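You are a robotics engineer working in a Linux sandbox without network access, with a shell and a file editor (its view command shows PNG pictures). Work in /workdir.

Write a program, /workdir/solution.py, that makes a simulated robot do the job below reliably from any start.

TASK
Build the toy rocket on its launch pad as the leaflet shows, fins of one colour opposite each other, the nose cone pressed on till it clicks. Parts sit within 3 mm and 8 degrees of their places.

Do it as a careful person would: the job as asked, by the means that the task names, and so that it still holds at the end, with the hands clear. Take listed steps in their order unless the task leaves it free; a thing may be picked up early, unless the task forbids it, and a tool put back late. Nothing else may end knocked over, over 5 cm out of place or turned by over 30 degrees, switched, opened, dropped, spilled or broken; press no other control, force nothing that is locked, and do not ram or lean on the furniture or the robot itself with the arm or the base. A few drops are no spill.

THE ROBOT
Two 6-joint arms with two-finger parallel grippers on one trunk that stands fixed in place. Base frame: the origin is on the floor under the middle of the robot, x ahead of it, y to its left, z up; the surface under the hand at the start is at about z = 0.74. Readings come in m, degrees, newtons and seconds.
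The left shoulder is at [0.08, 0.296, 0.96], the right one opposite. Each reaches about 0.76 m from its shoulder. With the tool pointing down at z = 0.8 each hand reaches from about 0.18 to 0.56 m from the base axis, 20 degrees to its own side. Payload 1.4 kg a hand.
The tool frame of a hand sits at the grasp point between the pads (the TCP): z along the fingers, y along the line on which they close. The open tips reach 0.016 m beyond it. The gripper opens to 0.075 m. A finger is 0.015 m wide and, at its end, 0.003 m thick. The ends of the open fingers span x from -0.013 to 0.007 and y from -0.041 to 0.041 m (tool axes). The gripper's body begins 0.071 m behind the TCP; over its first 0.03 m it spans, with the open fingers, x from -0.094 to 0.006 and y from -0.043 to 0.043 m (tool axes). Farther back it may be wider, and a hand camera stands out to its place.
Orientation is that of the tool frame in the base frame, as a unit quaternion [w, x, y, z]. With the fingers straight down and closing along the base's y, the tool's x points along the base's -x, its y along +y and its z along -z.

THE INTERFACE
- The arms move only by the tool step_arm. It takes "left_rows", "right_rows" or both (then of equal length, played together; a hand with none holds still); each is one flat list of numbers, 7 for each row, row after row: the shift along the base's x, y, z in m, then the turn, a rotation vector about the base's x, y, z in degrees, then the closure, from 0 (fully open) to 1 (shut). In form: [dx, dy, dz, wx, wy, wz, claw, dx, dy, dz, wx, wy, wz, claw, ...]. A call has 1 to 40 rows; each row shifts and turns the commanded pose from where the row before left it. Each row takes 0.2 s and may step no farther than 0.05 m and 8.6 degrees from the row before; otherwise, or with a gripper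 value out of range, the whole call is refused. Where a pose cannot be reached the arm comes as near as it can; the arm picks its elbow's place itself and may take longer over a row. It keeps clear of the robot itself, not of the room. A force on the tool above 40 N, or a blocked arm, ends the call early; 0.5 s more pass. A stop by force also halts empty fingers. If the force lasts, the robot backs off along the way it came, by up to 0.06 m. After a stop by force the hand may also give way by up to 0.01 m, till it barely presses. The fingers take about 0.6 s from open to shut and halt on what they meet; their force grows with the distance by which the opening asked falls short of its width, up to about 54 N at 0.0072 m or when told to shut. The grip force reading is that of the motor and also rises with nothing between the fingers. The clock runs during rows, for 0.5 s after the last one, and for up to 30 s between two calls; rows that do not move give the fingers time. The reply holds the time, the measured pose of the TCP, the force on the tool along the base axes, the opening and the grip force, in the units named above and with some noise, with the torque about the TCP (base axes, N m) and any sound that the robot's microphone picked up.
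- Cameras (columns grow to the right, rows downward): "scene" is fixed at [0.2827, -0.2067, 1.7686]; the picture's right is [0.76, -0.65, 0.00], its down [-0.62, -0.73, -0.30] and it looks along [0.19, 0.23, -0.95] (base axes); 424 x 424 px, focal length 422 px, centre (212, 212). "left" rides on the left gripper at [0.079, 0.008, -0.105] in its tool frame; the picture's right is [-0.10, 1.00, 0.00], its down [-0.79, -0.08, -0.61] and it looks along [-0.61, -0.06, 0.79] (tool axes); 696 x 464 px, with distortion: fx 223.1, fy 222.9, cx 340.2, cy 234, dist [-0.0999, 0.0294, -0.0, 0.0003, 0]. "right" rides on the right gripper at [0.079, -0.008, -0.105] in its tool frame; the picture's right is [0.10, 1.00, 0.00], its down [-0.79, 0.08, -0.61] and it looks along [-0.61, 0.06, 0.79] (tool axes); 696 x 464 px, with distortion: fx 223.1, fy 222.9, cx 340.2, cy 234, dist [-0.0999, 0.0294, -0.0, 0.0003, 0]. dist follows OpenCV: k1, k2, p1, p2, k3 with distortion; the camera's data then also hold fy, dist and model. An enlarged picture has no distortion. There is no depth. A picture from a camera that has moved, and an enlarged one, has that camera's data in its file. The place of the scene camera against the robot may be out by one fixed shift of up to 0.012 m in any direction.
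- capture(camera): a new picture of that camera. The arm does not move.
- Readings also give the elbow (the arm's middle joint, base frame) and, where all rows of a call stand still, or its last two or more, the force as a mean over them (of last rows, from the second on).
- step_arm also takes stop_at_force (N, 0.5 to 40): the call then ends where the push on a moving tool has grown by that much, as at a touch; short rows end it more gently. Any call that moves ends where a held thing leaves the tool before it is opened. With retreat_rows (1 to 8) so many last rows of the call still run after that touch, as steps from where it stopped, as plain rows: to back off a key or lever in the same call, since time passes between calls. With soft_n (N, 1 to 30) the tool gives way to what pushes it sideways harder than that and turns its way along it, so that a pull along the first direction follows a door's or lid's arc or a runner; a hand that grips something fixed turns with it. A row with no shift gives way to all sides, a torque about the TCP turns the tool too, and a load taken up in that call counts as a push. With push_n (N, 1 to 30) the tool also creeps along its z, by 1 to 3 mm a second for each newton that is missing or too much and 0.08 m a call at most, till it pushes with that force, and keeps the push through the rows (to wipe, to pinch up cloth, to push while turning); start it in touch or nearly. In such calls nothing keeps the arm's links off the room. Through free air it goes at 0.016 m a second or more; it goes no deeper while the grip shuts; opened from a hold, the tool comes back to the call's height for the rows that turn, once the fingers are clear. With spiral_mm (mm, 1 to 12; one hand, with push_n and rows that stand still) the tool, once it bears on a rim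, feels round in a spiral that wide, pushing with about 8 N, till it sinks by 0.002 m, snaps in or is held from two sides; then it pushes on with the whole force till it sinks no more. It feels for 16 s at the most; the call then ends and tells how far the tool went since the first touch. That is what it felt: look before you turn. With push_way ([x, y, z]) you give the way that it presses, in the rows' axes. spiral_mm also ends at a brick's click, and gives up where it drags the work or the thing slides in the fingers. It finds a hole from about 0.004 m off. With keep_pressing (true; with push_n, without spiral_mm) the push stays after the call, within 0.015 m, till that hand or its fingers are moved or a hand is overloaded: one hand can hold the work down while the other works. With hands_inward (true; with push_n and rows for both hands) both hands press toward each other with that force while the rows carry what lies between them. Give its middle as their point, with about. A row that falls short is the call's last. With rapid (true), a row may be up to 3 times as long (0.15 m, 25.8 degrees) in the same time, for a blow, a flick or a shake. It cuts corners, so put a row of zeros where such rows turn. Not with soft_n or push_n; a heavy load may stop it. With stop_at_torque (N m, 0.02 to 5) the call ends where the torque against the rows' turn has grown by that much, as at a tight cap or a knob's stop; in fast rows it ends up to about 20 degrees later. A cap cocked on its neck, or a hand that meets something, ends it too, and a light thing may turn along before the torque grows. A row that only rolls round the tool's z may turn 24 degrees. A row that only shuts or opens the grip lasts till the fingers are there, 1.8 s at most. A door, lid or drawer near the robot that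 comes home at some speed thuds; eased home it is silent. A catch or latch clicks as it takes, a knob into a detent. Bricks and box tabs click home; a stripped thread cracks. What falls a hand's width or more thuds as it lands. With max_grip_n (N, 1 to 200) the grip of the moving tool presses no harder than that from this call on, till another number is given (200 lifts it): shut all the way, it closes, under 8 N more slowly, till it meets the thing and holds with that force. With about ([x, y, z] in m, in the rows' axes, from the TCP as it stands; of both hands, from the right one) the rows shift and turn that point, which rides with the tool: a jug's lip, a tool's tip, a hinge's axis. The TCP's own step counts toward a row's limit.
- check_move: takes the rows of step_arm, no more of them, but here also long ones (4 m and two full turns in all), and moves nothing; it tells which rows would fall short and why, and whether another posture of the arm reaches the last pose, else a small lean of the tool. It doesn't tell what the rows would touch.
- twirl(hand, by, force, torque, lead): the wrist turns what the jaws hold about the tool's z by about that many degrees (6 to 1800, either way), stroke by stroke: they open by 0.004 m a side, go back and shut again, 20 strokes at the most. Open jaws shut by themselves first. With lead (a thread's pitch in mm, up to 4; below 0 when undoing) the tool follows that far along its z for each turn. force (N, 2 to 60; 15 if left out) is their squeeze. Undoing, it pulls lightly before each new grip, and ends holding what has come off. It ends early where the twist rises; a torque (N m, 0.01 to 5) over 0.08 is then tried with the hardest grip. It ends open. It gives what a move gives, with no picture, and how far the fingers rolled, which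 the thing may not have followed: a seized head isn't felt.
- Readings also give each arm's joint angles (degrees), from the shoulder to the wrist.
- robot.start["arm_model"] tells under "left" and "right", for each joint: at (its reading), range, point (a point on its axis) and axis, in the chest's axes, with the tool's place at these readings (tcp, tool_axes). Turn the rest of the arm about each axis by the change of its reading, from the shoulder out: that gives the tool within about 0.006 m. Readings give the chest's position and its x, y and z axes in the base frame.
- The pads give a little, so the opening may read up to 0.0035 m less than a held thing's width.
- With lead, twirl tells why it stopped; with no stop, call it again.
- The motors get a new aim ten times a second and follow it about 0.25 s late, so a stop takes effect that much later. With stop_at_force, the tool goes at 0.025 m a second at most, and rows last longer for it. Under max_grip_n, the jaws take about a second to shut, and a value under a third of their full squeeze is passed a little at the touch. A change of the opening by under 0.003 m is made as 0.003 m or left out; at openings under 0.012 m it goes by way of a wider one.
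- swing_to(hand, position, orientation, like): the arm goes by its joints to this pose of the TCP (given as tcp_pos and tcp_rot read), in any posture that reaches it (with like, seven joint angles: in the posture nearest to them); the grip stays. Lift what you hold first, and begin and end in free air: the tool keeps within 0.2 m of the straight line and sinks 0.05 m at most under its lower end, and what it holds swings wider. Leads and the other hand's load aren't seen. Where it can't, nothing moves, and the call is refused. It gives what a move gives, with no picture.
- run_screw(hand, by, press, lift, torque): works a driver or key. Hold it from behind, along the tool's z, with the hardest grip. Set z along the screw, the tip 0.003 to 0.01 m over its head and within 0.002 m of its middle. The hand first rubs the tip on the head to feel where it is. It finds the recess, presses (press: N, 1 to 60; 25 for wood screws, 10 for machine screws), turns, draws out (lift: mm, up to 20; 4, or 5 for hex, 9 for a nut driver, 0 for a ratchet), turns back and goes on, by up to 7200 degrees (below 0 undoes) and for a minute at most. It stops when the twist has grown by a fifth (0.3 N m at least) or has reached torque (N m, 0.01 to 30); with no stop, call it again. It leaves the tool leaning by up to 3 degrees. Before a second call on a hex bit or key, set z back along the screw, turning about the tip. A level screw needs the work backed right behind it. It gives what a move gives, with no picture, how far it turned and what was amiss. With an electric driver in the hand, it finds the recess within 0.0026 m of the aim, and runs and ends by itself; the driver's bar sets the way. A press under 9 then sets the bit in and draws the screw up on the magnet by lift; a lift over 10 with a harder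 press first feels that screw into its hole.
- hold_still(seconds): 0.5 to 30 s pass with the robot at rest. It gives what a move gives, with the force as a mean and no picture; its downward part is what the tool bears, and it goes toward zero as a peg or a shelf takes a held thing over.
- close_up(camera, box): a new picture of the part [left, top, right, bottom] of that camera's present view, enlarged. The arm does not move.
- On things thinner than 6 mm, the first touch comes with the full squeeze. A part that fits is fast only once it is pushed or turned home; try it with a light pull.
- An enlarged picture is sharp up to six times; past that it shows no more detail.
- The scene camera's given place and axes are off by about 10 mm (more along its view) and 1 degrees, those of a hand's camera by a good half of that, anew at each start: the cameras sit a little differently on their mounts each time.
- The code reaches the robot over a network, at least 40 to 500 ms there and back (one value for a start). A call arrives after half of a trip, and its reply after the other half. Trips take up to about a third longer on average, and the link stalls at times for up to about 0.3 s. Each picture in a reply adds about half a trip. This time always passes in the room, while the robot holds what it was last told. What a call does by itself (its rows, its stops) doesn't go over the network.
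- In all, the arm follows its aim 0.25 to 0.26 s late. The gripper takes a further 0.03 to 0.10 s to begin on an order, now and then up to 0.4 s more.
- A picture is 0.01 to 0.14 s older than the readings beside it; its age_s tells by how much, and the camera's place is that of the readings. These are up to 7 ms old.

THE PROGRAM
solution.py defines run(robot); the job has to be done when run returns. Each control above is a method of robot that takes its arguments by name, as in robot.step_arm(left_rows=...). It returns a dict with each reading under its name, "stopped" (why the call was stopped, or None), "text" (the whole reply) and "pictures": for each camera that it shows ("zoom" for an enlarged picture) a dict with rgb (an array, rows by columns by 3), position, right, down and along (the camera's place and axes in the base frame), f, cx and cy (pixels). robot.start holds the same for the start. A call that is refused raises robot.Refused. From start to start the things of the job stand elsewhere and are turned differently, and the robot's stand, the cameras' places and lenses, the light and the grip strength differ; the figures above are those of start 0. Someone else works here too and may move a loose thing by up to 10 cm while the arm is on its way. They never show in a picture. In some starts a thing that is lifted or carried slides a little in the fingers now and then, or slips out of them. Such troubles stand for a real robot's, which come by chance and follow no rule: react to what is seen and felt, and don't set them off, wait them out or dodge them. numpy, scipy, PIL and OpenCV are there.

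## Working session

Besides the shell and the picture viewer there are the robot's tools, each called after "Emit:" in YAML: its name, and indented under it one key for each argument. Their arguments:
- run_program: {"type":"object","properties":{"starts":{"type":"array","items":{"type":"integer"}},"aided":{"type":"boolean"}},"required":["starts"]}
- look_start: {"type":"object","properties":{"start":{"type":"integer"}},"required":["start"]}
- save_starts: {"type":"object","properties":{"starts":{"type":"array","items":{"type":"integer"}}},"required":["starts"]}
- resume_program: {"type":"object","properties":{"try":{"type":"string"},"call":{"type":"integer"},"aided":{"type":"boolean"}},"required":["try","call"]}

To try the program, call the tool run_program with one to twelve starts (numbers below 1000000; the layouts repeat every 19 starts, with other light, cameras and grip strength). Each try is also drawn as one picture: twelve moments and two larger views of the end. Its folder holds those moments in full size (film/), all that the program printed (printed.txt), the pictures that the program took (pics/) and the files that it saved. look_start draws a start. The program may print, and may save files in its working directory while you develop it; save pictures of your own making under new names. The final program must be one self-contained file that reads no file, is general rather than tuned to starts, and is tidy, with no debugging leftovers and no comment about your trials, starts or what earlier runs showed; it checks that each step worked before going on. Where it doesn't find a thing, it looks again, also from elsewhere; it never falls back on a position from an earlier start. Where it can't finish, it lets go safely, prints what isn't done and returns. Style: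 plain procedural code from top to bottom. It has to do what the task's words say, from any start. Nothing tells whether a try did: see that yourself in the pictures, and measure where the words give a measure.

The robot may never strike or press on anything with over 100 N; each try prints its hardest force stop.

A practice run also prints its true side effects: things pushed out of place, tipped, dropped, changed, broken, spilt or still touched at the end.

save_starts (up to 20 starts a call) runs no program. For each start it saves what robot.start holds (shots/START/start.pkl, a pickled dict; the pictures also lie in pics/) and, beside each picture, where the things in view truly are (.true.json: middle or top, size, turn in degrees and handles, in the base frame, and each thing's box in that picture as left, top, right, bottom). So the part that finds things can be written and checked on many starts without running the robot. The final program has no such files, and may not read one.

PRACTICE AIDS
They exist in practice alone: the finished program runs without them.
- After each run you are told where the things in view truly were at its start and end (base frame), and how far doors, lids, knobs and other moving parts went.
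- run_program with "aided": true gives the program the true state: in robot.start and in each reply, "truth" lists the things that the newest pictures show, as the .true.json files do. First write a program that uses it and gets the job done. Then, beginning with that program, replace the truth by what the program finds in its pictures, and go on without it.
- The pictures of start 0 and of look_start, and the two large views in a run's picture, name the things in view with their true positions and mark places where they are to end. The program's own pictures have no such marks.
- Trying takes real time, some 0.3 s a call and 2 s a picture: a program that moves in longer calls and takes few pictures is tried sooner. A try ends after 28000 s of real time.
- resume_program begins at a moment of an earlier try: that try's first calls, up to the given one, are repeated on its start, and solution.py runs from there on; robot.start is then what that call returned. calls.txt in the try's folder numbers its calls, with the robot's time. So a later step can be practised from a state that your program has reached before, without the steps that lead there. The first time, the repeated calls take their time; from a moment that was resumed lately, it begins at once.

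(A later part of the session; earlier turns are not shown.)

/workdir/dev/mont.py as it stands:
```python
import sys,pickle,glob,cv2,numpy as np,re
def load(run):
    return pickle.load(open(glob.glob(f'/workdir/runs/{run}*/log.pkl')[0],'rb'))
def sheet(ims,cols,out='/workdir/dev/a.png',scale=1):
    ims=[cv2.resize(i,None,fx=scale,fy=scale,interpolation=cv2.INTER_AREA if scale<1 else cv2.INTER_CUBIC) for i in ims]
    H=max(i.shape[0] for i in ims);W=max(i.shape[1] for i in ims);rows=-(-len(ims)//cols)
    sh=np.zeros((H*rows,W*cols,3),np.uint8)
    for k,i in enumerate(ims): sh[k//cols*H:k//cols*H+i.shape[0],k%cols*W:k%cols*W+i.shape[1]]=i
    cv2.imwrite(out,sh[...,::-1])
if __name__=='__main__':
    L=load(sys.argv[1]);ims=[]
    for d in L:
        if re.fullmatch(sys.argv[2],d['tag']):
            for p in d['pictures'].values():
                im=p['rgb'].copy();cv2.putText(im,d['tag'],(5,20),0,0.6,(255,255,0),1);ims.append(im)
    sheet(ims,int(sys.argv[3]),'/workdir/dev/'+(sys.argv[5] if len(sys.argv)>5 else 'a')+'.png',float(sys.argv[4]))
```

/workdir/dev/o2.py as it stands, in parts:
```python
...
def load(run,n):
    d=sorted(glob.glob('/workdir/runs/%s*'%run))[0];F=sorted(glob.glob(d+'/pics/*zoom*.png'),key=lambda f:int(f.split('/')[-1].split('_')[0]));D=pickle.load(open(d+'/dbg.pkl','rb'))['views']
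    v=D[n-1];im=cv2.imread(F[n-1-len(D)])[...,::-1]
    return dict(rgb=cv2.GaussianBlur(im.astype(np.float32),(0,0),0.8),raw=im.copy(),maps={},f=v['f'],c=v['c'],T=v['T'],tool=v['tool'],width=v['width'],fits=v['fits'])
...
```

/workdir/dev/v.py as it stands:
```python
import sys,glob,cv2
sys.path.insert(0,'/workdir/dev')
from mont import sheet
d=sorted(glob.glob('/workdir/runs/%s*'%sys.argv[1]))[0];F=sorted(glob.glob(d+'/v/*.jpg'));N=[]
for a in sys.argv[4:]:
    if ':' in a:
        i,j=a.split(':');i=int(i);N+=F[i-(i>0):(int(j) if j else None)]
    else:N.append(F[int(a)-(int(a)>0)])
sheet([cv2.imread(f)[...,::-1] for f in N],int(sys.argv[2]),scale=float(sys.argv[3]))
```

```bash
cd /workdir/dev; cat p3_room.py p4_look.py; cat dbg.py
```

```text
from p2_arm import *


# ---------------------------------------------------------------- keeping clear

@lru_cache(maxsize=None)
def hand_balls(opening):
    """Balls (x, y, z, radius) in the tool's axes that cover the hand."""
    levels = np.array([(16, -6, 3), (1, -19, 5.5), (-12, -27, 8), (-35, -42, 18), (-50, -90, 32), (-72, -92, 34)], float)
    balls = [(79, 0, -105, 26), (40, 0, -125, 16), (-44, 0, -110, 42), (-44, 0, -150, 40), (-85, 0, -190, 36)]
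    balls += [(x, y, -88, 16) for x in (-80, -44, -8) for y in (-45, 0, 45)]
    for z in (16, 9, 1, -6, -12, -20, -28, -35, -43, -50, -61, -72):
        back, thick = (np.interp(-z, -levels[:, 0], levels[:, k]) for k in (1, 2))
        balls += [(x, s * (opening / MM / 2 + t), z, 0) for s in (-1, 1) for t in (0, thick)
                  for x in np.linspace(5.5, back, 2 + int(-back / 15))]
    return np.array(balls) * MM


def arm_balls(arm, q, opening):
    T, _, joints = chain(arm, q + arm["errors"][:6])
    hand = hand_balls(round(opening, 3))
    links = [joints[j] + s * (joints[j + 1] - joints[j]) for j in (2, 3) for s in (0.25, 0.5, 0.75, 1)]
    return np.vstack([np.c_[apply(T, hand[:, :3]), hand[:, 3]], np.c_[links, np.full(8, 0.045)]])


def deck_room(balls):
    """The room between the balls and the deck that the arms stand on."""
    return np.min(np.maximum(balls[:, 0] - 0.155, balls[:, 2] - 0.9) - balls[:, 3])


def body_room(arm, q, opening):
    """The room between the hand and the robot's body. The robot goes by its readings for that."""
    balls = arm_balls(arm, q - arm["errors"][:6], opening)[:-8]
    return min(deck_room(balls), np.min(np.linalg.norm(balls[:, :3] - chain(arm, q)[2][1], axis=1) - balls[:, 3]) - 0.055)


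def distance_to(thing, balls):
    """About how far the nearest of the balls is from the thing."""
    shape, points = thing["shape"], apply(inv(thing["T"]), balls[:, :3])
    rough = np.linalg.norm(points - shape["middle"], axis=1) - shape["reach"] - balls[:, 3]
    near = rough < 0.04
    if not near.any():
        return rough.min()
    return min(((points[near] @ planes[:, :3].T + planes[:, 3]).max(1) - balls[near, 3]).min() for planes in shape["solids"])


def holding(room, name):
    """The arm that holds the named thing, if any."""
    return next((arm for arm in room["arms"] if arm["holds"] == name), None)


def loose_things(room, but=()):
    return [thing for name, thing in room["things"].items() if thing["T"] is not None and name not in but and not holding(room, name)]


def rocket_parts(room):
    """The pad and all that is mounted on it."""
    return ["pad"] + [name for name, thing in room["things"].items() if thing["on"] and thing["on"][0] != "holder"]


def clearance(room, arm, q, opening=None, load=None, but=(), floor=None, alone=False):
    """The least room round the arm, and round its load (shape, pose in the tool), at these joint angles.
    Room over the floor counts double, as its height is well known."""
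    opening = arm["width"] if opening is None else opening
    balls = arm_balls(arm, q, opening)
    least = min(body_room(arm, q, opening), 2 * (np.min(balls[:, 2] - balls[:, 3]) - (room["floor"] if floor is None else floor)))
    if load is not None:
        skin = apply(tool_pose(arm, q) @ load[1], load[0]["skin"])
        balls = np.vstack([balls, np.c_[skin, np.zeros(len(skin))]])
    x, _, z, r = balls.T
    leaflet = room["far"] + 0.25 * (z - room["floor"]) - x - r
    if not alone:
        other = arm["other"]
        theirs = arm_balls(other, other["q"], other["width"])[::-1]
        theirs = theirs[(theirs[:, 3] > 0) | (np.arange(len(theirs)) % 4 == 0)]
        least = min(least, np.min(cdist(balls[:, :3], theirs[:, :3]) - r[:, None] - theirs[:, 3]) - 0.012)
    return min(least, deck_room(balls), leaflet.min(), *(distance_to(thing, balls) for thing in loose_things(room, but)))


def posture(arm, goal):
    """The joint readings for this tool pose in the arm's usual posture, or None."""
    way = goal[:3, 3] - arm["points"][0]
    if size(apply(goal, [-0.044, 0, -0.19]) - arm["points"][1]) > 0.62:
        return None
    guess = np.array([heading(way) * arm["axes"][0, 2], 20, 90, 45, 90, 0]) * DEG
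    ahead = chain(arm, guess)[0]
    twist = (turn_onto(ahead[:3, 2], goal[:3, 2]) @ ahead[:3, :3]).T @ goal[:3, :3]
    guess[5] = heading(twist[:, 0]) * DEG * np.sign(chain(arm, guess)[1][3:, 5] @ ahead[:3, 2])
    q = joints_for(arm, goal, guess)
    return q if q is not None and joint_room(arm, q) > 3 and body_room(arm, q, 0.03) > 0 else None


def load_of(room, arm):
    return (room["things"][arm["holds"]]["shape"], arm["grip"]) if arm["holds"] else None


def travel(room, arm, goal):
    """Goes to the goal by the joints, over whatever stands in the way."""
    end = posture(arm, goal)
    if end is None:
        raise Trouble("a place is out of the %s arm's reach" % arm["side"])
    load, here, routes = load_of(room, arm), tool_pose(arm), []
    first, last = (clearance(room, arm, q, load=load) for q in (arm["q"], end))
    enough = min(0.02, min(first, last) - 0.2 * abs(min(first, last)))
    for height in (0, 0.88, 0.92, 0.96, 1.0, None):
        if height is None:
            stops = [posture(arm, T) for T in (shifted(here, [0, 0, 0.04]), home_pose(arm), shifted(goal, [0, 0, 0.04]))]
        else:
            stops = [posture(arm, shifted(T, UP * (height - T[2, 3]))) for T in (here, goal) if T[2, 3] < height - 0.01]
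        stops = [arm["q"]] + [q for q in stops if q is not None] + [end]
        path = [q for a, b in zip(stops, stops[1:]) for q in joint_line(a, b)]
        routes.append((min(clearance(room, arm, q, load=load) for q in path), path))
        if routes[-1][0] >= enough:
            break
    note("travel", arm["side"], goal[:3, 3], "routes", np.array([r[0] for r in routes]) * 1e3, enough * 1e3)  # DEV
    least, path = max(routes, key=lambda route: route[0])
    if least < min(first, 0) - 0.012:
        raise Trouble("the %s arm's way is blocked" % arm["side"])
    follow(arm, path)


def side_of(arm):
    return np.sign(arm["points"][0, 1])


def home_pose(arm):
    return pose(hand_turn(0, 25), [0.29, 0.36 * side_of(arm), 1.02])


def go_home(room, arm):
    if size(gap(tool_pose(arm), home_pose(arm))[:3]) > 0.03:
        travel(room, arm, home_pose(arm))
    if arm["adrift"]:
        aim_anew(arm)


def bearing(arm, point):
    return heading(point - arm["points"][0])
from p3_room import *


# ---------------------------------------------------------------- pictures and calibration

def camera_of(arm, q):
    return tool_pose(arm, q) @ pose(turn(arm["errors"][9:]), arm["errors"][6:9]) @ arm["mount"]


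def photograph(arm, point=None, extent=0.14):
    """An enlarged picture of so many metres round the point; without a point, the whole view."""
    lens = arm["lens"]
    full = np.array(lens["rgb"].shape[1::-1])
    middle, half = full / 2, full / 2
    if point is not None:
        p = apply(inv(camera_of(arm, arm["q"])), point)
        xy = p[:2] / max(p[2], 0.02)
        bulge = np.polyval([lens["dist"][1], lens["dist"][0], 1], min(xy @ xy, 3))
        half = half / np.clip(full[1] * size(p) / extent / lens["f"], 1, 6)
        middle = np.clip([lens["cx"], lens["cy"]] + lens["f"] * xy * bulge, half, full - half)
    box = [int(round(x)) for x in (*(middle - half), *(middle + half))]
    picture = arm["robot"].close_up(camera=arm["side"], box=box)["pictures"]["zoom"]
    arm["q"] = past_backlash(arm, solve_chain(arm, camera_pose(picture) @ inv(arm["told_mount"]), arm["q"]))
    return dict(rgb=cv2.GaussianBlur(picture["rgb"].astype(np.float32), (0, 0), 0.8), maps={}, f=picture["f"],
                c=np.array([picture["cx"], picture["cy"]]) - 0.5, arm=arm, q=arm["q"], T=camera_of(arm, arm["q"]))


def find_fingers(arm):
    """Learns from the fingers in its picture how the camera sits on the hand."""
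    view = photograph(arm, apply(tool_pose(arm), [0.005, 0, 0.008]), 0.095)
    view["rgb"] *= 40 / max(np.percentile(view["rgb"].max(2), 10), 5)
    view["T"] = arm["told_mount"]
    way = view["T"][:3, 2]
    guesses = [pose(p=way * depth) for depth in np.linspace(-0.021, 0.021, 11)]
    T, score = locate(view, fingers_shape(arm["width"]), guesses, 0.0119, (0.004, 0.15))
    note("fingers", arm["side"], score, T[:3, 3] * 1e3, turn_vector(T[:3, :3]) / DEG)  # DEV
    if score > arm["mount_score"]:
        arm["mount"], arm["mount_score"] = inv(T) @ arm["told_mount"], score


def sighting_terms(room, shape, sighting):
    """Where one sighting puts the thing, how that changes with the calibration, and how sure it is."""
    arm, q, seen, score = sighting
    camera = camera_of(arm, q)
    T = camera @ seen
    centre = apply(T, shape["middle"])
    tool, J, _ = chain(arm, q + arm["errors"][:6])
    R, zero = tool[:3, :3], np.zeros((3, 3))
    J = np.hstack([J, np.block([[R, zero], [zero, R]])])
    J[:3] += np.cross(J[3:].T, centre - tool[:3, 3]).T
    rates = np.zeros((6, 25))
    first = 12 * (arm is room["arms"][1])
    rates[:, first:first + 12] = J
    way = centre - camera[:3, 3]
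    place = 0.0007 ** 2 * np.eye(3) + 0.01 ** 2 * np.outer(way, way)
    slant = (shape["wobble"] * DEG) ** 2 * (np.eye(3) + 1e6 * shape["round"] * np.outer(T[:3, 2], T[:3, 2]))
    return T, rates, np.linalg.inv(np.block([[place, zero], [zero, slant]])) * (0.05 + ramp(score, 0.55, 0.8))


def carry_along(room):
    """Parts that are mounted go where the part under them goes."""
    for thing in room["things"].values():
        base = thing["on"] and room["things"][thing["on"][0]]
        if base and base["T"] is not None and not thing["sightings"]:
            thing["T"] = base["T"] @ thing["on"][1]


def calibrate(room):
    """Sets the errors of both arms' joints and cameras, and the board's height, so that all
    sightings of one thing agree and standing things stand level on the board."""
    arms = room["arms"]
    spread = np.array(([2.5 * DEG] * 6 + [0.0005] * 3 + [0.6 * DEG] * 3) * 2 + [0.004])
    for _ in range(4):
        x = np.r_[arms[0]["errors"], arms[1]["errors"], room["floor"] - BOARD]
        H, pull = np.diag(spread ** -2), -x / spread ** 2
        for shape, raised, sightings in room["series"]:
            terms = [sighting_terms(room, shape, s) for s in sightings]
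            last = terms[-1][0]
            if tilt(last) < 12 and shape["stands"]:
                level = pose(turn_onto(last[:3, 2], UP) @ last[:3, :3], [*last[:2, 3], room["floor"] + raised])
                rates = np.zeros((6, 25))
                rates[2, 24] = 1
                terms.append((level, rates, np.diag([0, 0, 0.0005 ** -2, (0.15 * DEG) ** -2, (0.15 * DEG) ** -2, 0])))
            offsets = np.array([np.r_[apply(T, shape["middle"]), np.cross(last[:3, 2], T[:3, 2]) if shape["round"]
                                      else gap(last, T)[3:]] for T, _, _ in terms])
            rates, trust = (np.array([term[k] for term in terms]) for k in (1, 2))
            offsets -= offsets[len(sightings) - 1]
            sure = trust
            for _ in range(3):
                mean = np.linalg.solve(sure.sum(0), np.einsum("nij,nj->i", sure, offsets))
                miss = np.einsum("ni,nij,nj->n", offsets - mean, trust, offsets - mean)
                sure = trust / (1 + miss / room["leeway"])[:, None, None]
            rates = rates - np.linalg.solve(sure.sum(0), (sure @ rates).sum(0))
            H += np.einsum("nia,nij,njb->ab", rates, sure, rates, optimize=True)
            pull -= np.einsum("nia,nij,nj->a", rates, sure, offsets - mean)
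        x += np.linalg.solve(H, pull)
        arms[0]["errors"], arms[1]["errors"], room["floor"] = x[:12], x[12:24], BOARD + x[24]
    for thing in room["things"].values():
        if thing["sightings"]:
            arm, q, seen, _ = thing["sightings"][-1]
            thing["T"] = camera_of(arm, q) @ seen
    carry_along(room)


def nearest_alike(shape, T, other):
    """Of the poses that look like T, the one that is turned most like the other."""
    angle = heading(T[:3, :3].T @ turn_onto(other[:3, 2], T[:3, 2]) @ other[:3, 0])
    return T @ pose(rz(angle - (wrapped(angle, 360 / shape["folds"]) if shape["folds"] else 0)))


def riders_of(room, thing):
    """All that is mounted on the thing, or on its riders."""
    first = [other for other in room["things"].values() if other["on"] and room["things"][other["on"][0]] is thing]
    return first + [rider for other in first for rider in riders_of(room, other)]


def record(room, thing, view, T, score):
    """Takes note that the view shows the thing at this pose."""
    shape = thing["shape"]
    if thing["T"] is not None:
        T = nearest_alike(shape, T, thing["T"])
        way = gap(thing["T"], T)
        if size(way[:3]) > room["stray"] or (not shape["round"] and size(way[3:]) > 15 * DEG):
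            note("moved", way[:3] * 1e3, way[3:] / DEG)  # DEV
            thing["sightings"] = []
    if not thing["sightings"]:
        room["series"].append((shape, thing["raised"], thing["sightings"]))
    thing["sightings"].append((view["arm"], view["q"], inv(view["T"]) @ T, score))
    for rider in riders_of(room, thing):
        rider["sightings"] = []
    calibrate(room)
    view["T"] = camera_of(view["arm"], view["q"])


def hiders_of(room, name):
    """The shapes that may hide parts of the named thing."""
    thing = room["things"][name]
    hiders = [(fingers_shape(round(arm["width"], 3)), tool_pose(arm)) for arm in room["arms"]]
    if thing["T"] is not None:
        hiders += [(other["shape"], other["T"]) for other in room["things"].values()
                   if other is not thing and other["T"] is not None and size(other["T"][:3, 3] - thing["T"][:3, 3]) < 0.13
                   and not (name == "holder" and in_holder(other))]
    return hiders


def middle_of(thing):
    return apply(thing["T"], thing["shape"]["middle"])


def is_fin(thing):
    return "fin" in thing["shape"]


def in_holder(thing):
    return bool(thing["on"]) and thing["on"][0] == "holder"


def appearance(room, name):
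    """The named thing's shape. The holder is seen together with its fins."""
    cargo = [(fin_shape("yellow or blue"), fin["on"][1]) for fin in room["things"].values() if name == "holder" and in_holder(fin)]
    return dict(room["things"][name]["shape"], cargo=cargo)


def foot_of(shape, T):
    return apply(T, shape["skin"])[:, 2].min()


def sight(room, view, name, guess, limit=0.012):
    """Where the view shows the named thing, near the guess, and how well."""
    shape, hiders, fits = appearance(room, name), hiders_of(room, name), []
    for move in [np.eye(4), *shape["decoys"]]:
        T, _ = locate(view, shape, [guess @ move], limit, (limit, 3), hiders)
        fits.append(refit(view, shape, T, (limit, 3), hiders))
        if fits[-1][1] > 0.8:
            break
    else:
        fits.append(refit(view, shape, guess, (limit, 3), hiders))
    T, score = max(fits, key=lambda f: f[1])
    T = nearest_alike(shape, T, guess)
    shown(view, shape, T, score, hiders)  # DEV
    note("  sight", name, view["arm"]["side"], np.array([f[1] for f in fits]), gap(guess, T) / [MM, MM, MM, DEG, DEG, DEG])  # DEV
    return T, score


def spot(room, arm, name, limit=0.012, beside=None):
    """Looks for the thing where it is thought to be, the more widely the farther off it was last seen.
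    Gives the view, which also takes in the thing beside it."""
    thing, other = room["things"][name], room["things"][beside or name]
    limit = max([limit] + [0.055 * size(seen[:3, 3]) for _, _, seen, _ in thing["sightings"][-1:]])
    extent = min(0.165, 2.2 * (thing["shape"]["reach"] + limit)) + 0.8 * size(middle_of(other) - middle_of(thing))
    view = photograph(arm, (middle_of(thing) + middle_of(other)) / 2, extent)
    T, score = sight(room, view, name, thing["T"], limit)
    if score < GOOD:
        raise Trouble("the %s is not where it was" % name)
    record(room, thing, view, T, score)
    return view


def stands_proud(room, view, name):
    """How far the view shows a mounted part above its place; infinite if it doesn't show it there."""
    thing, hiders = room["things"][name], hiders_of(room, name)
    T, score = max((refit(view, thing["shape"], thing["T"] @ pose(p=height * UP), (0.0005, 0.7), hiders, (5, 4, 3))
                    for height in np.arange(0, 0.044, 0.0015)), key=lambda f: f[1])
    shown(view, thing["shape"], T, score, hiders)  # DEV
    note("  proud", name, score, gap(thing["T"], T) / [MM, MM, MM, DEG, DEG, DEG])  # DEV
    return (inv(thing["T"]) @ T)[2, 3] if score > 0.42 else np.inf


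def resting_poses(room, shape, view, uv):
    """The ways in which the shape may rest with its coloured mark at this pixel."""
    for slant, yaws in shape["rests"]:
        for yaw in yaws:
            T = pose(rz(yaw) @ slant)
            mark = apply(T, shape["mark"])
            yield shifted(T, on_level(view, uv, room["floor"] + mark[2] - foot_of(shape, T)) - mark)


def blobs(room, view, paint):
    """The middle pixels of the patches of this paint that may be parts on the table, nearest first."""
    mask = cv2.dilate((paint_share(view["rgb"], paint) > 0.5).astype(np.uint8), np.ones((5, 5)))
    _, _, boxes, middles = cv2.connectedComponentsWithStats(mask)
    patches = []
    for box, uv in zip(boxes[1:], middles[1:]):
        point = on_level(view, uv, room["floor"] + 0.025)
        width = max(box[2:4] - 4) * apply(inv(view["T"]), point)[2] / view["f"]
        if 0.018 < width < 0.22 and box[4] > 60 and 0.17 < point[0] < room["far"] + 0.1 and abs(point[1]) < 0.65:
            patches.append((point[0], uv))
    return [uv for _, uv in sorted(patches, key=lambda patch: patch[0])]


def on_level(view, uv, height):
    eye, way = view["T"][:3, 3], ray(view, uv)
    return eye + way * (height - eye[2]) / min(way[2], -1e-3)


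def covers(view, thing, uv):
    outline_ = cv2.convexHull(project(view, apply(thing["T"], thing["shape"]["skin"])).astype(np.float32))
    return cv2.pointPolygonTest(outline_, (float(uv[0]), float(uv[1])), True) > -4


def laden(room, name):
    """The named thing's appearance, with its edges hidden where parts are mounted on it."""
    thing, shape = room["things"][name], appearance(room, name)
    solids = [planes @ inv(rider["T"]) @ thing["T"] for rider in riders_of(room, thing) if not in_holder(rider)
              for planes in rider["shape"]["solids"]]
    return dict(shape, solids=shape["solids"] + solids)


def may_rest(room, shape, T):
    """Whether a part can lie at this pose, as the parts that are drawn on the leaflet can't."""
    askew = min(abs(tilt(T) - tilt(slant)) for slant, _ in shape["rests"])
    beyond = apply(T, shape["middle"])[0] - room["far"]
    return -0.024 < foot_of(shape, T) - room["floor"] < 0.03 and beyond < (0.05 if askew < 8 else -0.02)


def search(room, arm, names):
    """Looks over the arm's whole view for the named things. Gives those that it has found."""
    wide, things, found = photograph(arm), room["things"], []
    room["wide"].append(wide)
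    fingers = [(fingers_shape(round(a["width"], 3)), tool_pose(a)) for a in room["arms"]]
    for paint in dict.fromkeys(things[name]["shape"]["sign"] for name in names):
        patches, zooms = blobs(room, wide, paint), 0
        while patches and zooms < 4:
            wanted = [name for name in names if name not in found and things[name]["shape"]["sign"] == paint]
            if not wanted:
                break
            wide["T"] = camera_of(arm, wide["q"])
            known = {name: thing for name, thing in things.items() if thing["T"] is not None}
            uv = patches.pop(np.argmin([sum(covers(wide, thing, uv) * (-3 if name in wanted else 1)
                                            for name, thing in known.items()) for uv in patches]))
            if any(covers(wide, known[name], uv) for name in found):
                continue
            point = on_level(wide, uv, room["floor"] + 0.025)
            view, fits = photograph(arm, point, 0.035 + 2.2 * max(things[name]["shape"]["reach"] for name in wanted)), []
            zooms += 1
            for name in wanted:
                shape = laden(room, name)
                guesses = list(resting_poses(room, shape, view, project(view, point)))
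                T, _ = locate(view, shape, guesses + [things[name]["T"]] * (name in known), 0.04, (0.03, 5), fingers, keep=4)
                T, score = refit(view, shape, T, (0.03, 5), fingers, (7, 5, 4, 3))
                shown(view, shape, T, score)  # DEV
                note("search", name, arm["side"], point, score, T[:3, 3], tilt(T), foot_of(shape, T))  # DEV
                twin = any(other != name and thing["shape"]["paint"] == shape["paint"] and is_fin(thing)
                           and size(middle_of(thing) - apply(T, shape["middle"])) < 0.02 for other, thing in known.items())
                if score > 0.55 and may_rest(room, shape, T) and not twin:
                    fits.append((score, name, T))
            if fits:
                score, name, T = max(fits, key=lambda f: f[0])
                record(room, things[name], view, T, score)
                found.append(name)
    return found


def viewing_pose(arm, point, yaw, lean, distance, above=22):
    """The tool's pose from which its camera sees the point, so many degrees above the picture's middle."""
    R = hand_turn(yaw, lean)
    way = R @ arm["mount"][:3, :3] @ rx(above) @ UP
    return pose(R, point - distance * way - R @ arm["mount"][:3, 3])


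def look_from(room, arm, point, yaw, lean, distance):
    """Takes the camera to look at the point, from as near to this heading, lean and distance as it can."""
    options = [(abs(dy) / 15 + abs(dl) / 10 + dd / 0.03, viewing_pose(arm, point, yaw + dy, lean + dl, distance + dd))
               for dy in (0, -12, 12, -25, 25, -45, 45) for dl in (0, -8, 8, -16, 16, -28) for dd in (0, 0.02, 0.04, 0.07, 0.11)]
    for cost, T in sorted(options, key=lambda option: option[0]):
        q = posture(arm, T)
        if q is not None and clearance(room, arm, q, load=load_of(room, arm)) > 0.02:
            note("look from", arm["side"], cost)  # DEV
            return travel(room, arm, T)
    raise Trouble("no place to look from")
import pickle, time, os, traceback
np.set_printoptions(precision=3,suppress=True,linewidth=220)
DBG=dict(n=0,calls=0,truth={},t0=time.time(),views=[],room=None,clock=0)
def note(*a):
    with open('out.txt','a') as f: f.write('[%d|%d] '%(DBG['calls'],DBG['n'])+' '.join(('%.3g'%x if isinstance(x,float) else str(np.round(x,3 if np.abs(x).max()<1.2 else 1)) if isinstance(x,np.ndarray) and x.size else str(x)) for x in a)+'\n')
class Spy:
    Refused=None
    def __init__(s,r):
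        s.r=r;s.start=r.start;s.Refused=r.Refused;s.take(r.start)
    def take(s,r):
        for t in r.get('truth') or []:
            DBG['truth'].setdefault(t['name'],[]).append((DBG['calls'],t))
    def __getattr__(s,k):
        def f(**kw):
            if DBG['calls']>CAP:raise KeyError('cap')
            r=getattr(s.r,k)(**kw);DBG['calls']+=1;s.take(r)
            extra=[l for l in r['text'].split('\n') if not l.startswith(('left_','right_','clock','chest')) and 'times; it has' not in l and 'joints allow' not in l and 'head pan' not in l]
            if extra or r.get('stopped'):note('  >>',k,{a:b for a,b in kw.items() if 'rows' not in a},r.get('stopped'),extra)
            if k=='close_up':DBG['pic']=r['pictures']['zoom']
            return r
        return f
def _draw(v,m,T,img,hiders=(),col=None):
    e=seen_edges(v,m,T,hiders)
    if len(e['points']):
        uv,n=in_picture(v,e,T)
        for (x,y),p,r in zip(uv.clip(-99,999),e['paints'],e['rim']): cv2.circle(img,(int(x*16),int(y*16)),14,col or ((255,255,255) if p else (255,0,255) if r else (0,255,255)),-1,cv2.LINE_AA,4)
_photograph=photograph
def photograph(arm,*a,**k):
    v=_photograph(arm,*a,**k);DBG['n']+=1;v['n']=DBG['n'];v['raw']=DBG['pic']['rgb'];v['drawn']=v['raw'].copy()
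    os.makedirs('v',exist_ok=True);cv2.imwrite('v/%03d.jpg'%v['n'],v['raw'][...,::-1],[1,92])
    DBG['views'].append(dict(n=v['n'],call=DBG['calls'],side=arm['side'],f=v['f'],c=v['c'],T=v['T'],q=v['q'],tool=tool_pose(arm),width=arm['width'],fits=[]))
    return v
def shown(v,shape,T,score,hiders=()):
    _draw(v,shape,T,v['drawn'],hiders);v['k']=v.get('k',0)+1
    cv2.putText(v['drawn'],'%d %s %.2f'%(v['n'],shape['sign'],score),(5,24*v['k']),0,.75,(255,255,0),2)
    cv2.imwrite('v/%03d.jpg'%v['n'],v['drawn'][...,::-1],[1,92])
    DBG['views'][v['n']-1]['fits'].append((shape['sign'],shape['reach'],v['T'].copy(),T,score))
_play=play
def play(arm,aims,**k):
    _play(arm,aims,**k);r=arm['reply'];h=arm['side']
    DBG.setdefault('plays',[]).append(dict(call=DBG['calls'],side=h,aim=arm['aim'].copy(),q=arm['q'].copy(),w=np.r_[r.get(h+'_mean force',r[h+'_ft_force']),r[h+'_wrist_torque']],J=chain(arm,arm['q'])[1],holds=arm['holds'],clock=r['clock']))
    return r
NAMES={'pad':'launch pad','hub':'fin hub','tube':'rocket body tube','cone':'nose cone','holder':'fin holder'}
def versus(room):
    for n,t in room['things'].items():
        if t['T'] is None: note('   ',n,'not found');continue
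        L=DBG['truth'].get(NAMES.get(n,n.split()[-2:][0]+' rocket fin'))
        c=middle_of(t)
        if not L: note('   ',n,c,tilt(t['T']));continue
        tr=min((x for k,x in L if k==L[-1][0]),key=lambda x:size(c-x['centre']))
        note('   ',n,c,'err',(c-tr['centre'])*1e3,'tilt',tilt(t['T']),tr['tilt'],'yaw',heading(t['T'][:3,0]),tr['yaw'],'n',len(t['sightings']))
    for a in room['arms']:note('   ',a['side'],a['errors'][:6]/DEG,a['errors'][6:9]*1e3,a['errors'][9:]/DEG,'slack',a['slack'].ravel()/DEG)
    note('    floor',room['floor']*1e3-700,'far',room['far'],'cpu',time.process_time())
def checkpoint(room,tag):
    r=dict(room);r['wide']=[];robot=room['arms'][0]['robot']
    keep=[(a['reply'],a['lens']) for a in room['arms']]
    for a in room['arms']:
        a['robot']=None;a['reply']={k:v for k,v in a['reply'].items() if k!='pictures'}
    pickle.dump((r,DBG['calls'],DBG['n']),open('ck_%s.pkl'%tag,'wb'))
    for a in room['arms']:a['robot']=robot
    note('CHECKPOINT',tag,DBG['calls'])
def restore(robot,path):
    room,DBG['calls'],DBG['n0']=pickle.load(open('/workdir/runs/'+path,'rb'))
    for a in room['arms']:a['robot']=robot;a.setdefault('clicked',False);a.setdefault('adrift',False);a['other']=[b for b in room['arms'] if b is not a][0]
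    return room
_run=run
def run(robot):
    try:_run(Spy(robot))
    except Exception:note(traceback.format_exc());print(traceback.format_exc()[-600:])
    pickle.dump(dict(views=DBG['views'],truth=DBG['truth'],plays=DBG.get('plays')),open('dbg.pkl','wb'));note('END',time.time()-DBG['t0'],time.process_time())
CAP=1300
RESUME=None
def resumed(robot,room,steps):
    return (room,steps) if not RESUME else (restore(robot,'%s/ck_%d.pkl'%RESUME),steps[RESUME[1]:])
if RESUME: new_room=lambda robot:None
```

```bash
cd /workdir/dev; python3 v.py 028_start130 3 0.75 117 118 121 122 123 124; python3 - <<'E'
import pickle
d=pickle.load(open('/workdir/runs/028_start130/dbg.pkl','rb'))
for n,L in d['truth'].items():
    if 'blue' in n or 'hub' in n:
        for k,t in L:
            if 318<k<348: print(n,k,[round(x*1e3,1) for x in t['centre']],t['yaw'],t['tilt'])
E
```

```text
fin hub 319 [394.0, 38.0, 796.0] 135.0 0
fin hub 320 [394.0, 38.0, 796.0] 135.0 0
fin hub 321 [394.0, 38.0, 796.0] 135.0 0
fin hub 322 [394.0, 38.0, 796.0] 135.0 0
fin hub 323 [394.0, 38.0, 796.0] 135.0 0
fin hub 324 [394.0, 38.0, 796.0] 135.0 0
fin hub 325 [394.0, 38.0, 796.0] 135.0 0
fin hub 326 [394.0, 38.0, 796.0] 135.0 0
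fin hub 327 [394.0, 38.0, 796.0] 135.0 0
fin hub 328 [394.0, 38.0, 796.0] 135.0 0
fin hub 329 [394.0, 38.0, 796.0] 135.0 0
fin hub 330 [394.0, 38.0, 796.0] 135.0 0
fin hub 331 [394.0, 38.0, 796.0] 135.0 0
fin hub 332 [394.0, 38.0, 796.0] 135.0 0
fin hub 333 [394.0, 38.0, 796.0] 135.0 0
fin hub 334 [394.0, 38.0, 796.0] 135.0 0
fin hub 335 [394.0, 38.0, 796.0] 135.0 0
fin hub 336 [394.0, 38.0, 796.0] 135.0 0
fin hub 337 [394.0, 38.0, 796.0] 135.0 0
fin hub 338 [394.0, 38.0, 796.0] 135.0 0
fin hub 339 [394.0, 38.0, 796.0] 135.0 0
fin hub 340 [394.0, 38.0, 796.0] 135.0 0
fin hub 341 [394.0, 38.0, 796.0] 135.0 0
fin hub 342 [394.0, 38.0, 796.0] 135.0 0
fin hub 343 [394.0, 38.0, 796.0] 135.0 0
fin hub 344 [394.0, 38.0, 796.0] 135.0 0
fin hub 345 [394.0, 38.0, 796.0] 135.0 0
fin hub 346 [394.0, 38.0, 796.0] 135.0 0
fin hub 347 [394.0, 38.0, 796.0] 135.0 0
blue rocket fin 319 [369.0, 12.0, 840.0] -134.0 3
blue rocket fin 319 [304.0, -226.0, 775.0] 175.0 0
blue rocket fin 320 [369.0, 12.0, 840.0] -134.0 3
blue rocket fin 320 [304.0, -226.0, 775.0] 175.0 0
blue rocket fin 321 [368.0, 13.0, 840.0] -137.0 3
blue rocket fin 321 [304.0, -226.0, 775.0] 175.0 0
blue rocket fin 322 [368.0, 13.0, 836.0] -137.0 4
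blue rocket fin 322 [304.0, -226.0, 775.0] 175.0 0
blue rocket fin 323 [368.0, 13.0, 836.0] -137.0 4
blue rocket fin 323 [304.0, -226.0, 775.0] 175.0 0
blue rocket fin 324 [368.0, 13.0, 836.0] -137.0 4
blue rocket fin 324 [304.0, -226.0, 775.0] 175.0 0
blue rocket fin 325 [368.0, 13.0, 836.0] -137.0 4
blue rocket fin 325 [304.0, -226.0, 775.0] 175.0 0
blue rocket fin 326 [366.0, 12.0, 842.0] -137.0 4
blue rocket fin 326 [304.0, -226.0, 775.0] 175.0 0
blue rocket fin 327 [367.0, 11.0, 837.0] -135.0 4
blue rocket fin 327 [304.0, -226.0, 775.0] 175.0 0
blue rocket fin 328 [367.0, 11.0, 838.0] -135.0 4
blue rocket fin 328 [304.0, -226.0, 775.0] 175.0 0
blue rocket fin 329 [368.0, 12.0, 840.0] -135.0 4
blue rocket fin 329 [304.0, -226.0, 775.0] 175.0 0
blue rocket fin 330 [368.0, 12.0, 840.0] -135.0 4
blue rocket fin 330 [304.0, -226.0, 775.0] 175.0 0
blue rocket fin 331 [368.0, 12.0, 840.0] -135.0 4
blue rocket fin 331 [304.0, -226.0, 775.0] 175.0 0
blue rocket fin 332 [368.0, 12.0, 840.0] -135.0 4
blue rocket fin 332 [304.0, -226.0, 775.0] 175.0 0
blue rocket fin 333 [369.0, 13.0, 837.0] -135.0 4
blue rocket fin 333 [304.0, -226.0, 775.0] 175.0 0
blue rocket fin 334 [369.0, 13.0, 837.0] -135.0 4
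blue rocket fin 334 [304.0, -226.0, 775.0] 175.0 0
blue rocket fin 335 [369.0, 13.0, 837.0] -135.0 4
blue rocket fin 335 [304.0, -226.0, 775.0] 175.0 0
blue rocket fin 336 [369.0, 13.0, 837.0] -135.0 4
blue rocket fin 336 [304.0, -226.0, 775.0] 175.0 0
blue rocket fin 337 [368.0, 11.0, 835.0] -134.0 1
blue rocket fin 337 [304.0, -226.0, 775.0] 175.0 0
blue rocket fin 338 [368.0, 11.0, 835.0] -134.0 1
blue rocket fin 338 [304.0, -226.0, 775.0] 175.0 0
blue rocket fin 339 [368.0, 11.0, 835.0] -134.0 1
blue rocket fin 339 [304.0, -226.0, 775.0] 175.0 0
blue rocket fin 340 [367.0, 10.0, 893.0] -134.0 0
blue rocket fin 340 [304.0, -226.0, 775.0] 175.0 0
blue rocket fin 341 [367.0, 10.0, 893.0] -134.0 0
blue rocket fin 341 [304.0, -226.0, 775.0] 175.0 0
blue rocket fin 342 [367.0, 10.0, 893.0] -134.0 0
blue rocket fin 342 [304.0, -226.0, 775.0] 175.0 0
blue rocket fin 343 [367.0, 11.0, 893.0] -134.0 0
blue rocket fin 343 [304.0, -226.0, 775.0] 175.0 0
blue rocket fin 344 [367.0, 11.0, 894.0] -134.0 0
blue rocket fin 344 [304.0, -226.0, 775.0] 175.0 0
blue rocket fin 345 [367.0, 11.0, 894.0] -134.0 0
blue rocket fin 345 [304.0, -226.0, 775.0] 175.0 0
blue rocket fin 346 [367.0, 11.0, 894.0] -134.0 0
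blue rocket fin 346 [304.0, -226.0, 775.0] 175.0 0
blue rocket fin 347 [367.0, 11.0, 894.0] -134.0 0
blue rocket fin 347 [304.0, -226.0, 775.0] 175.0 0
```

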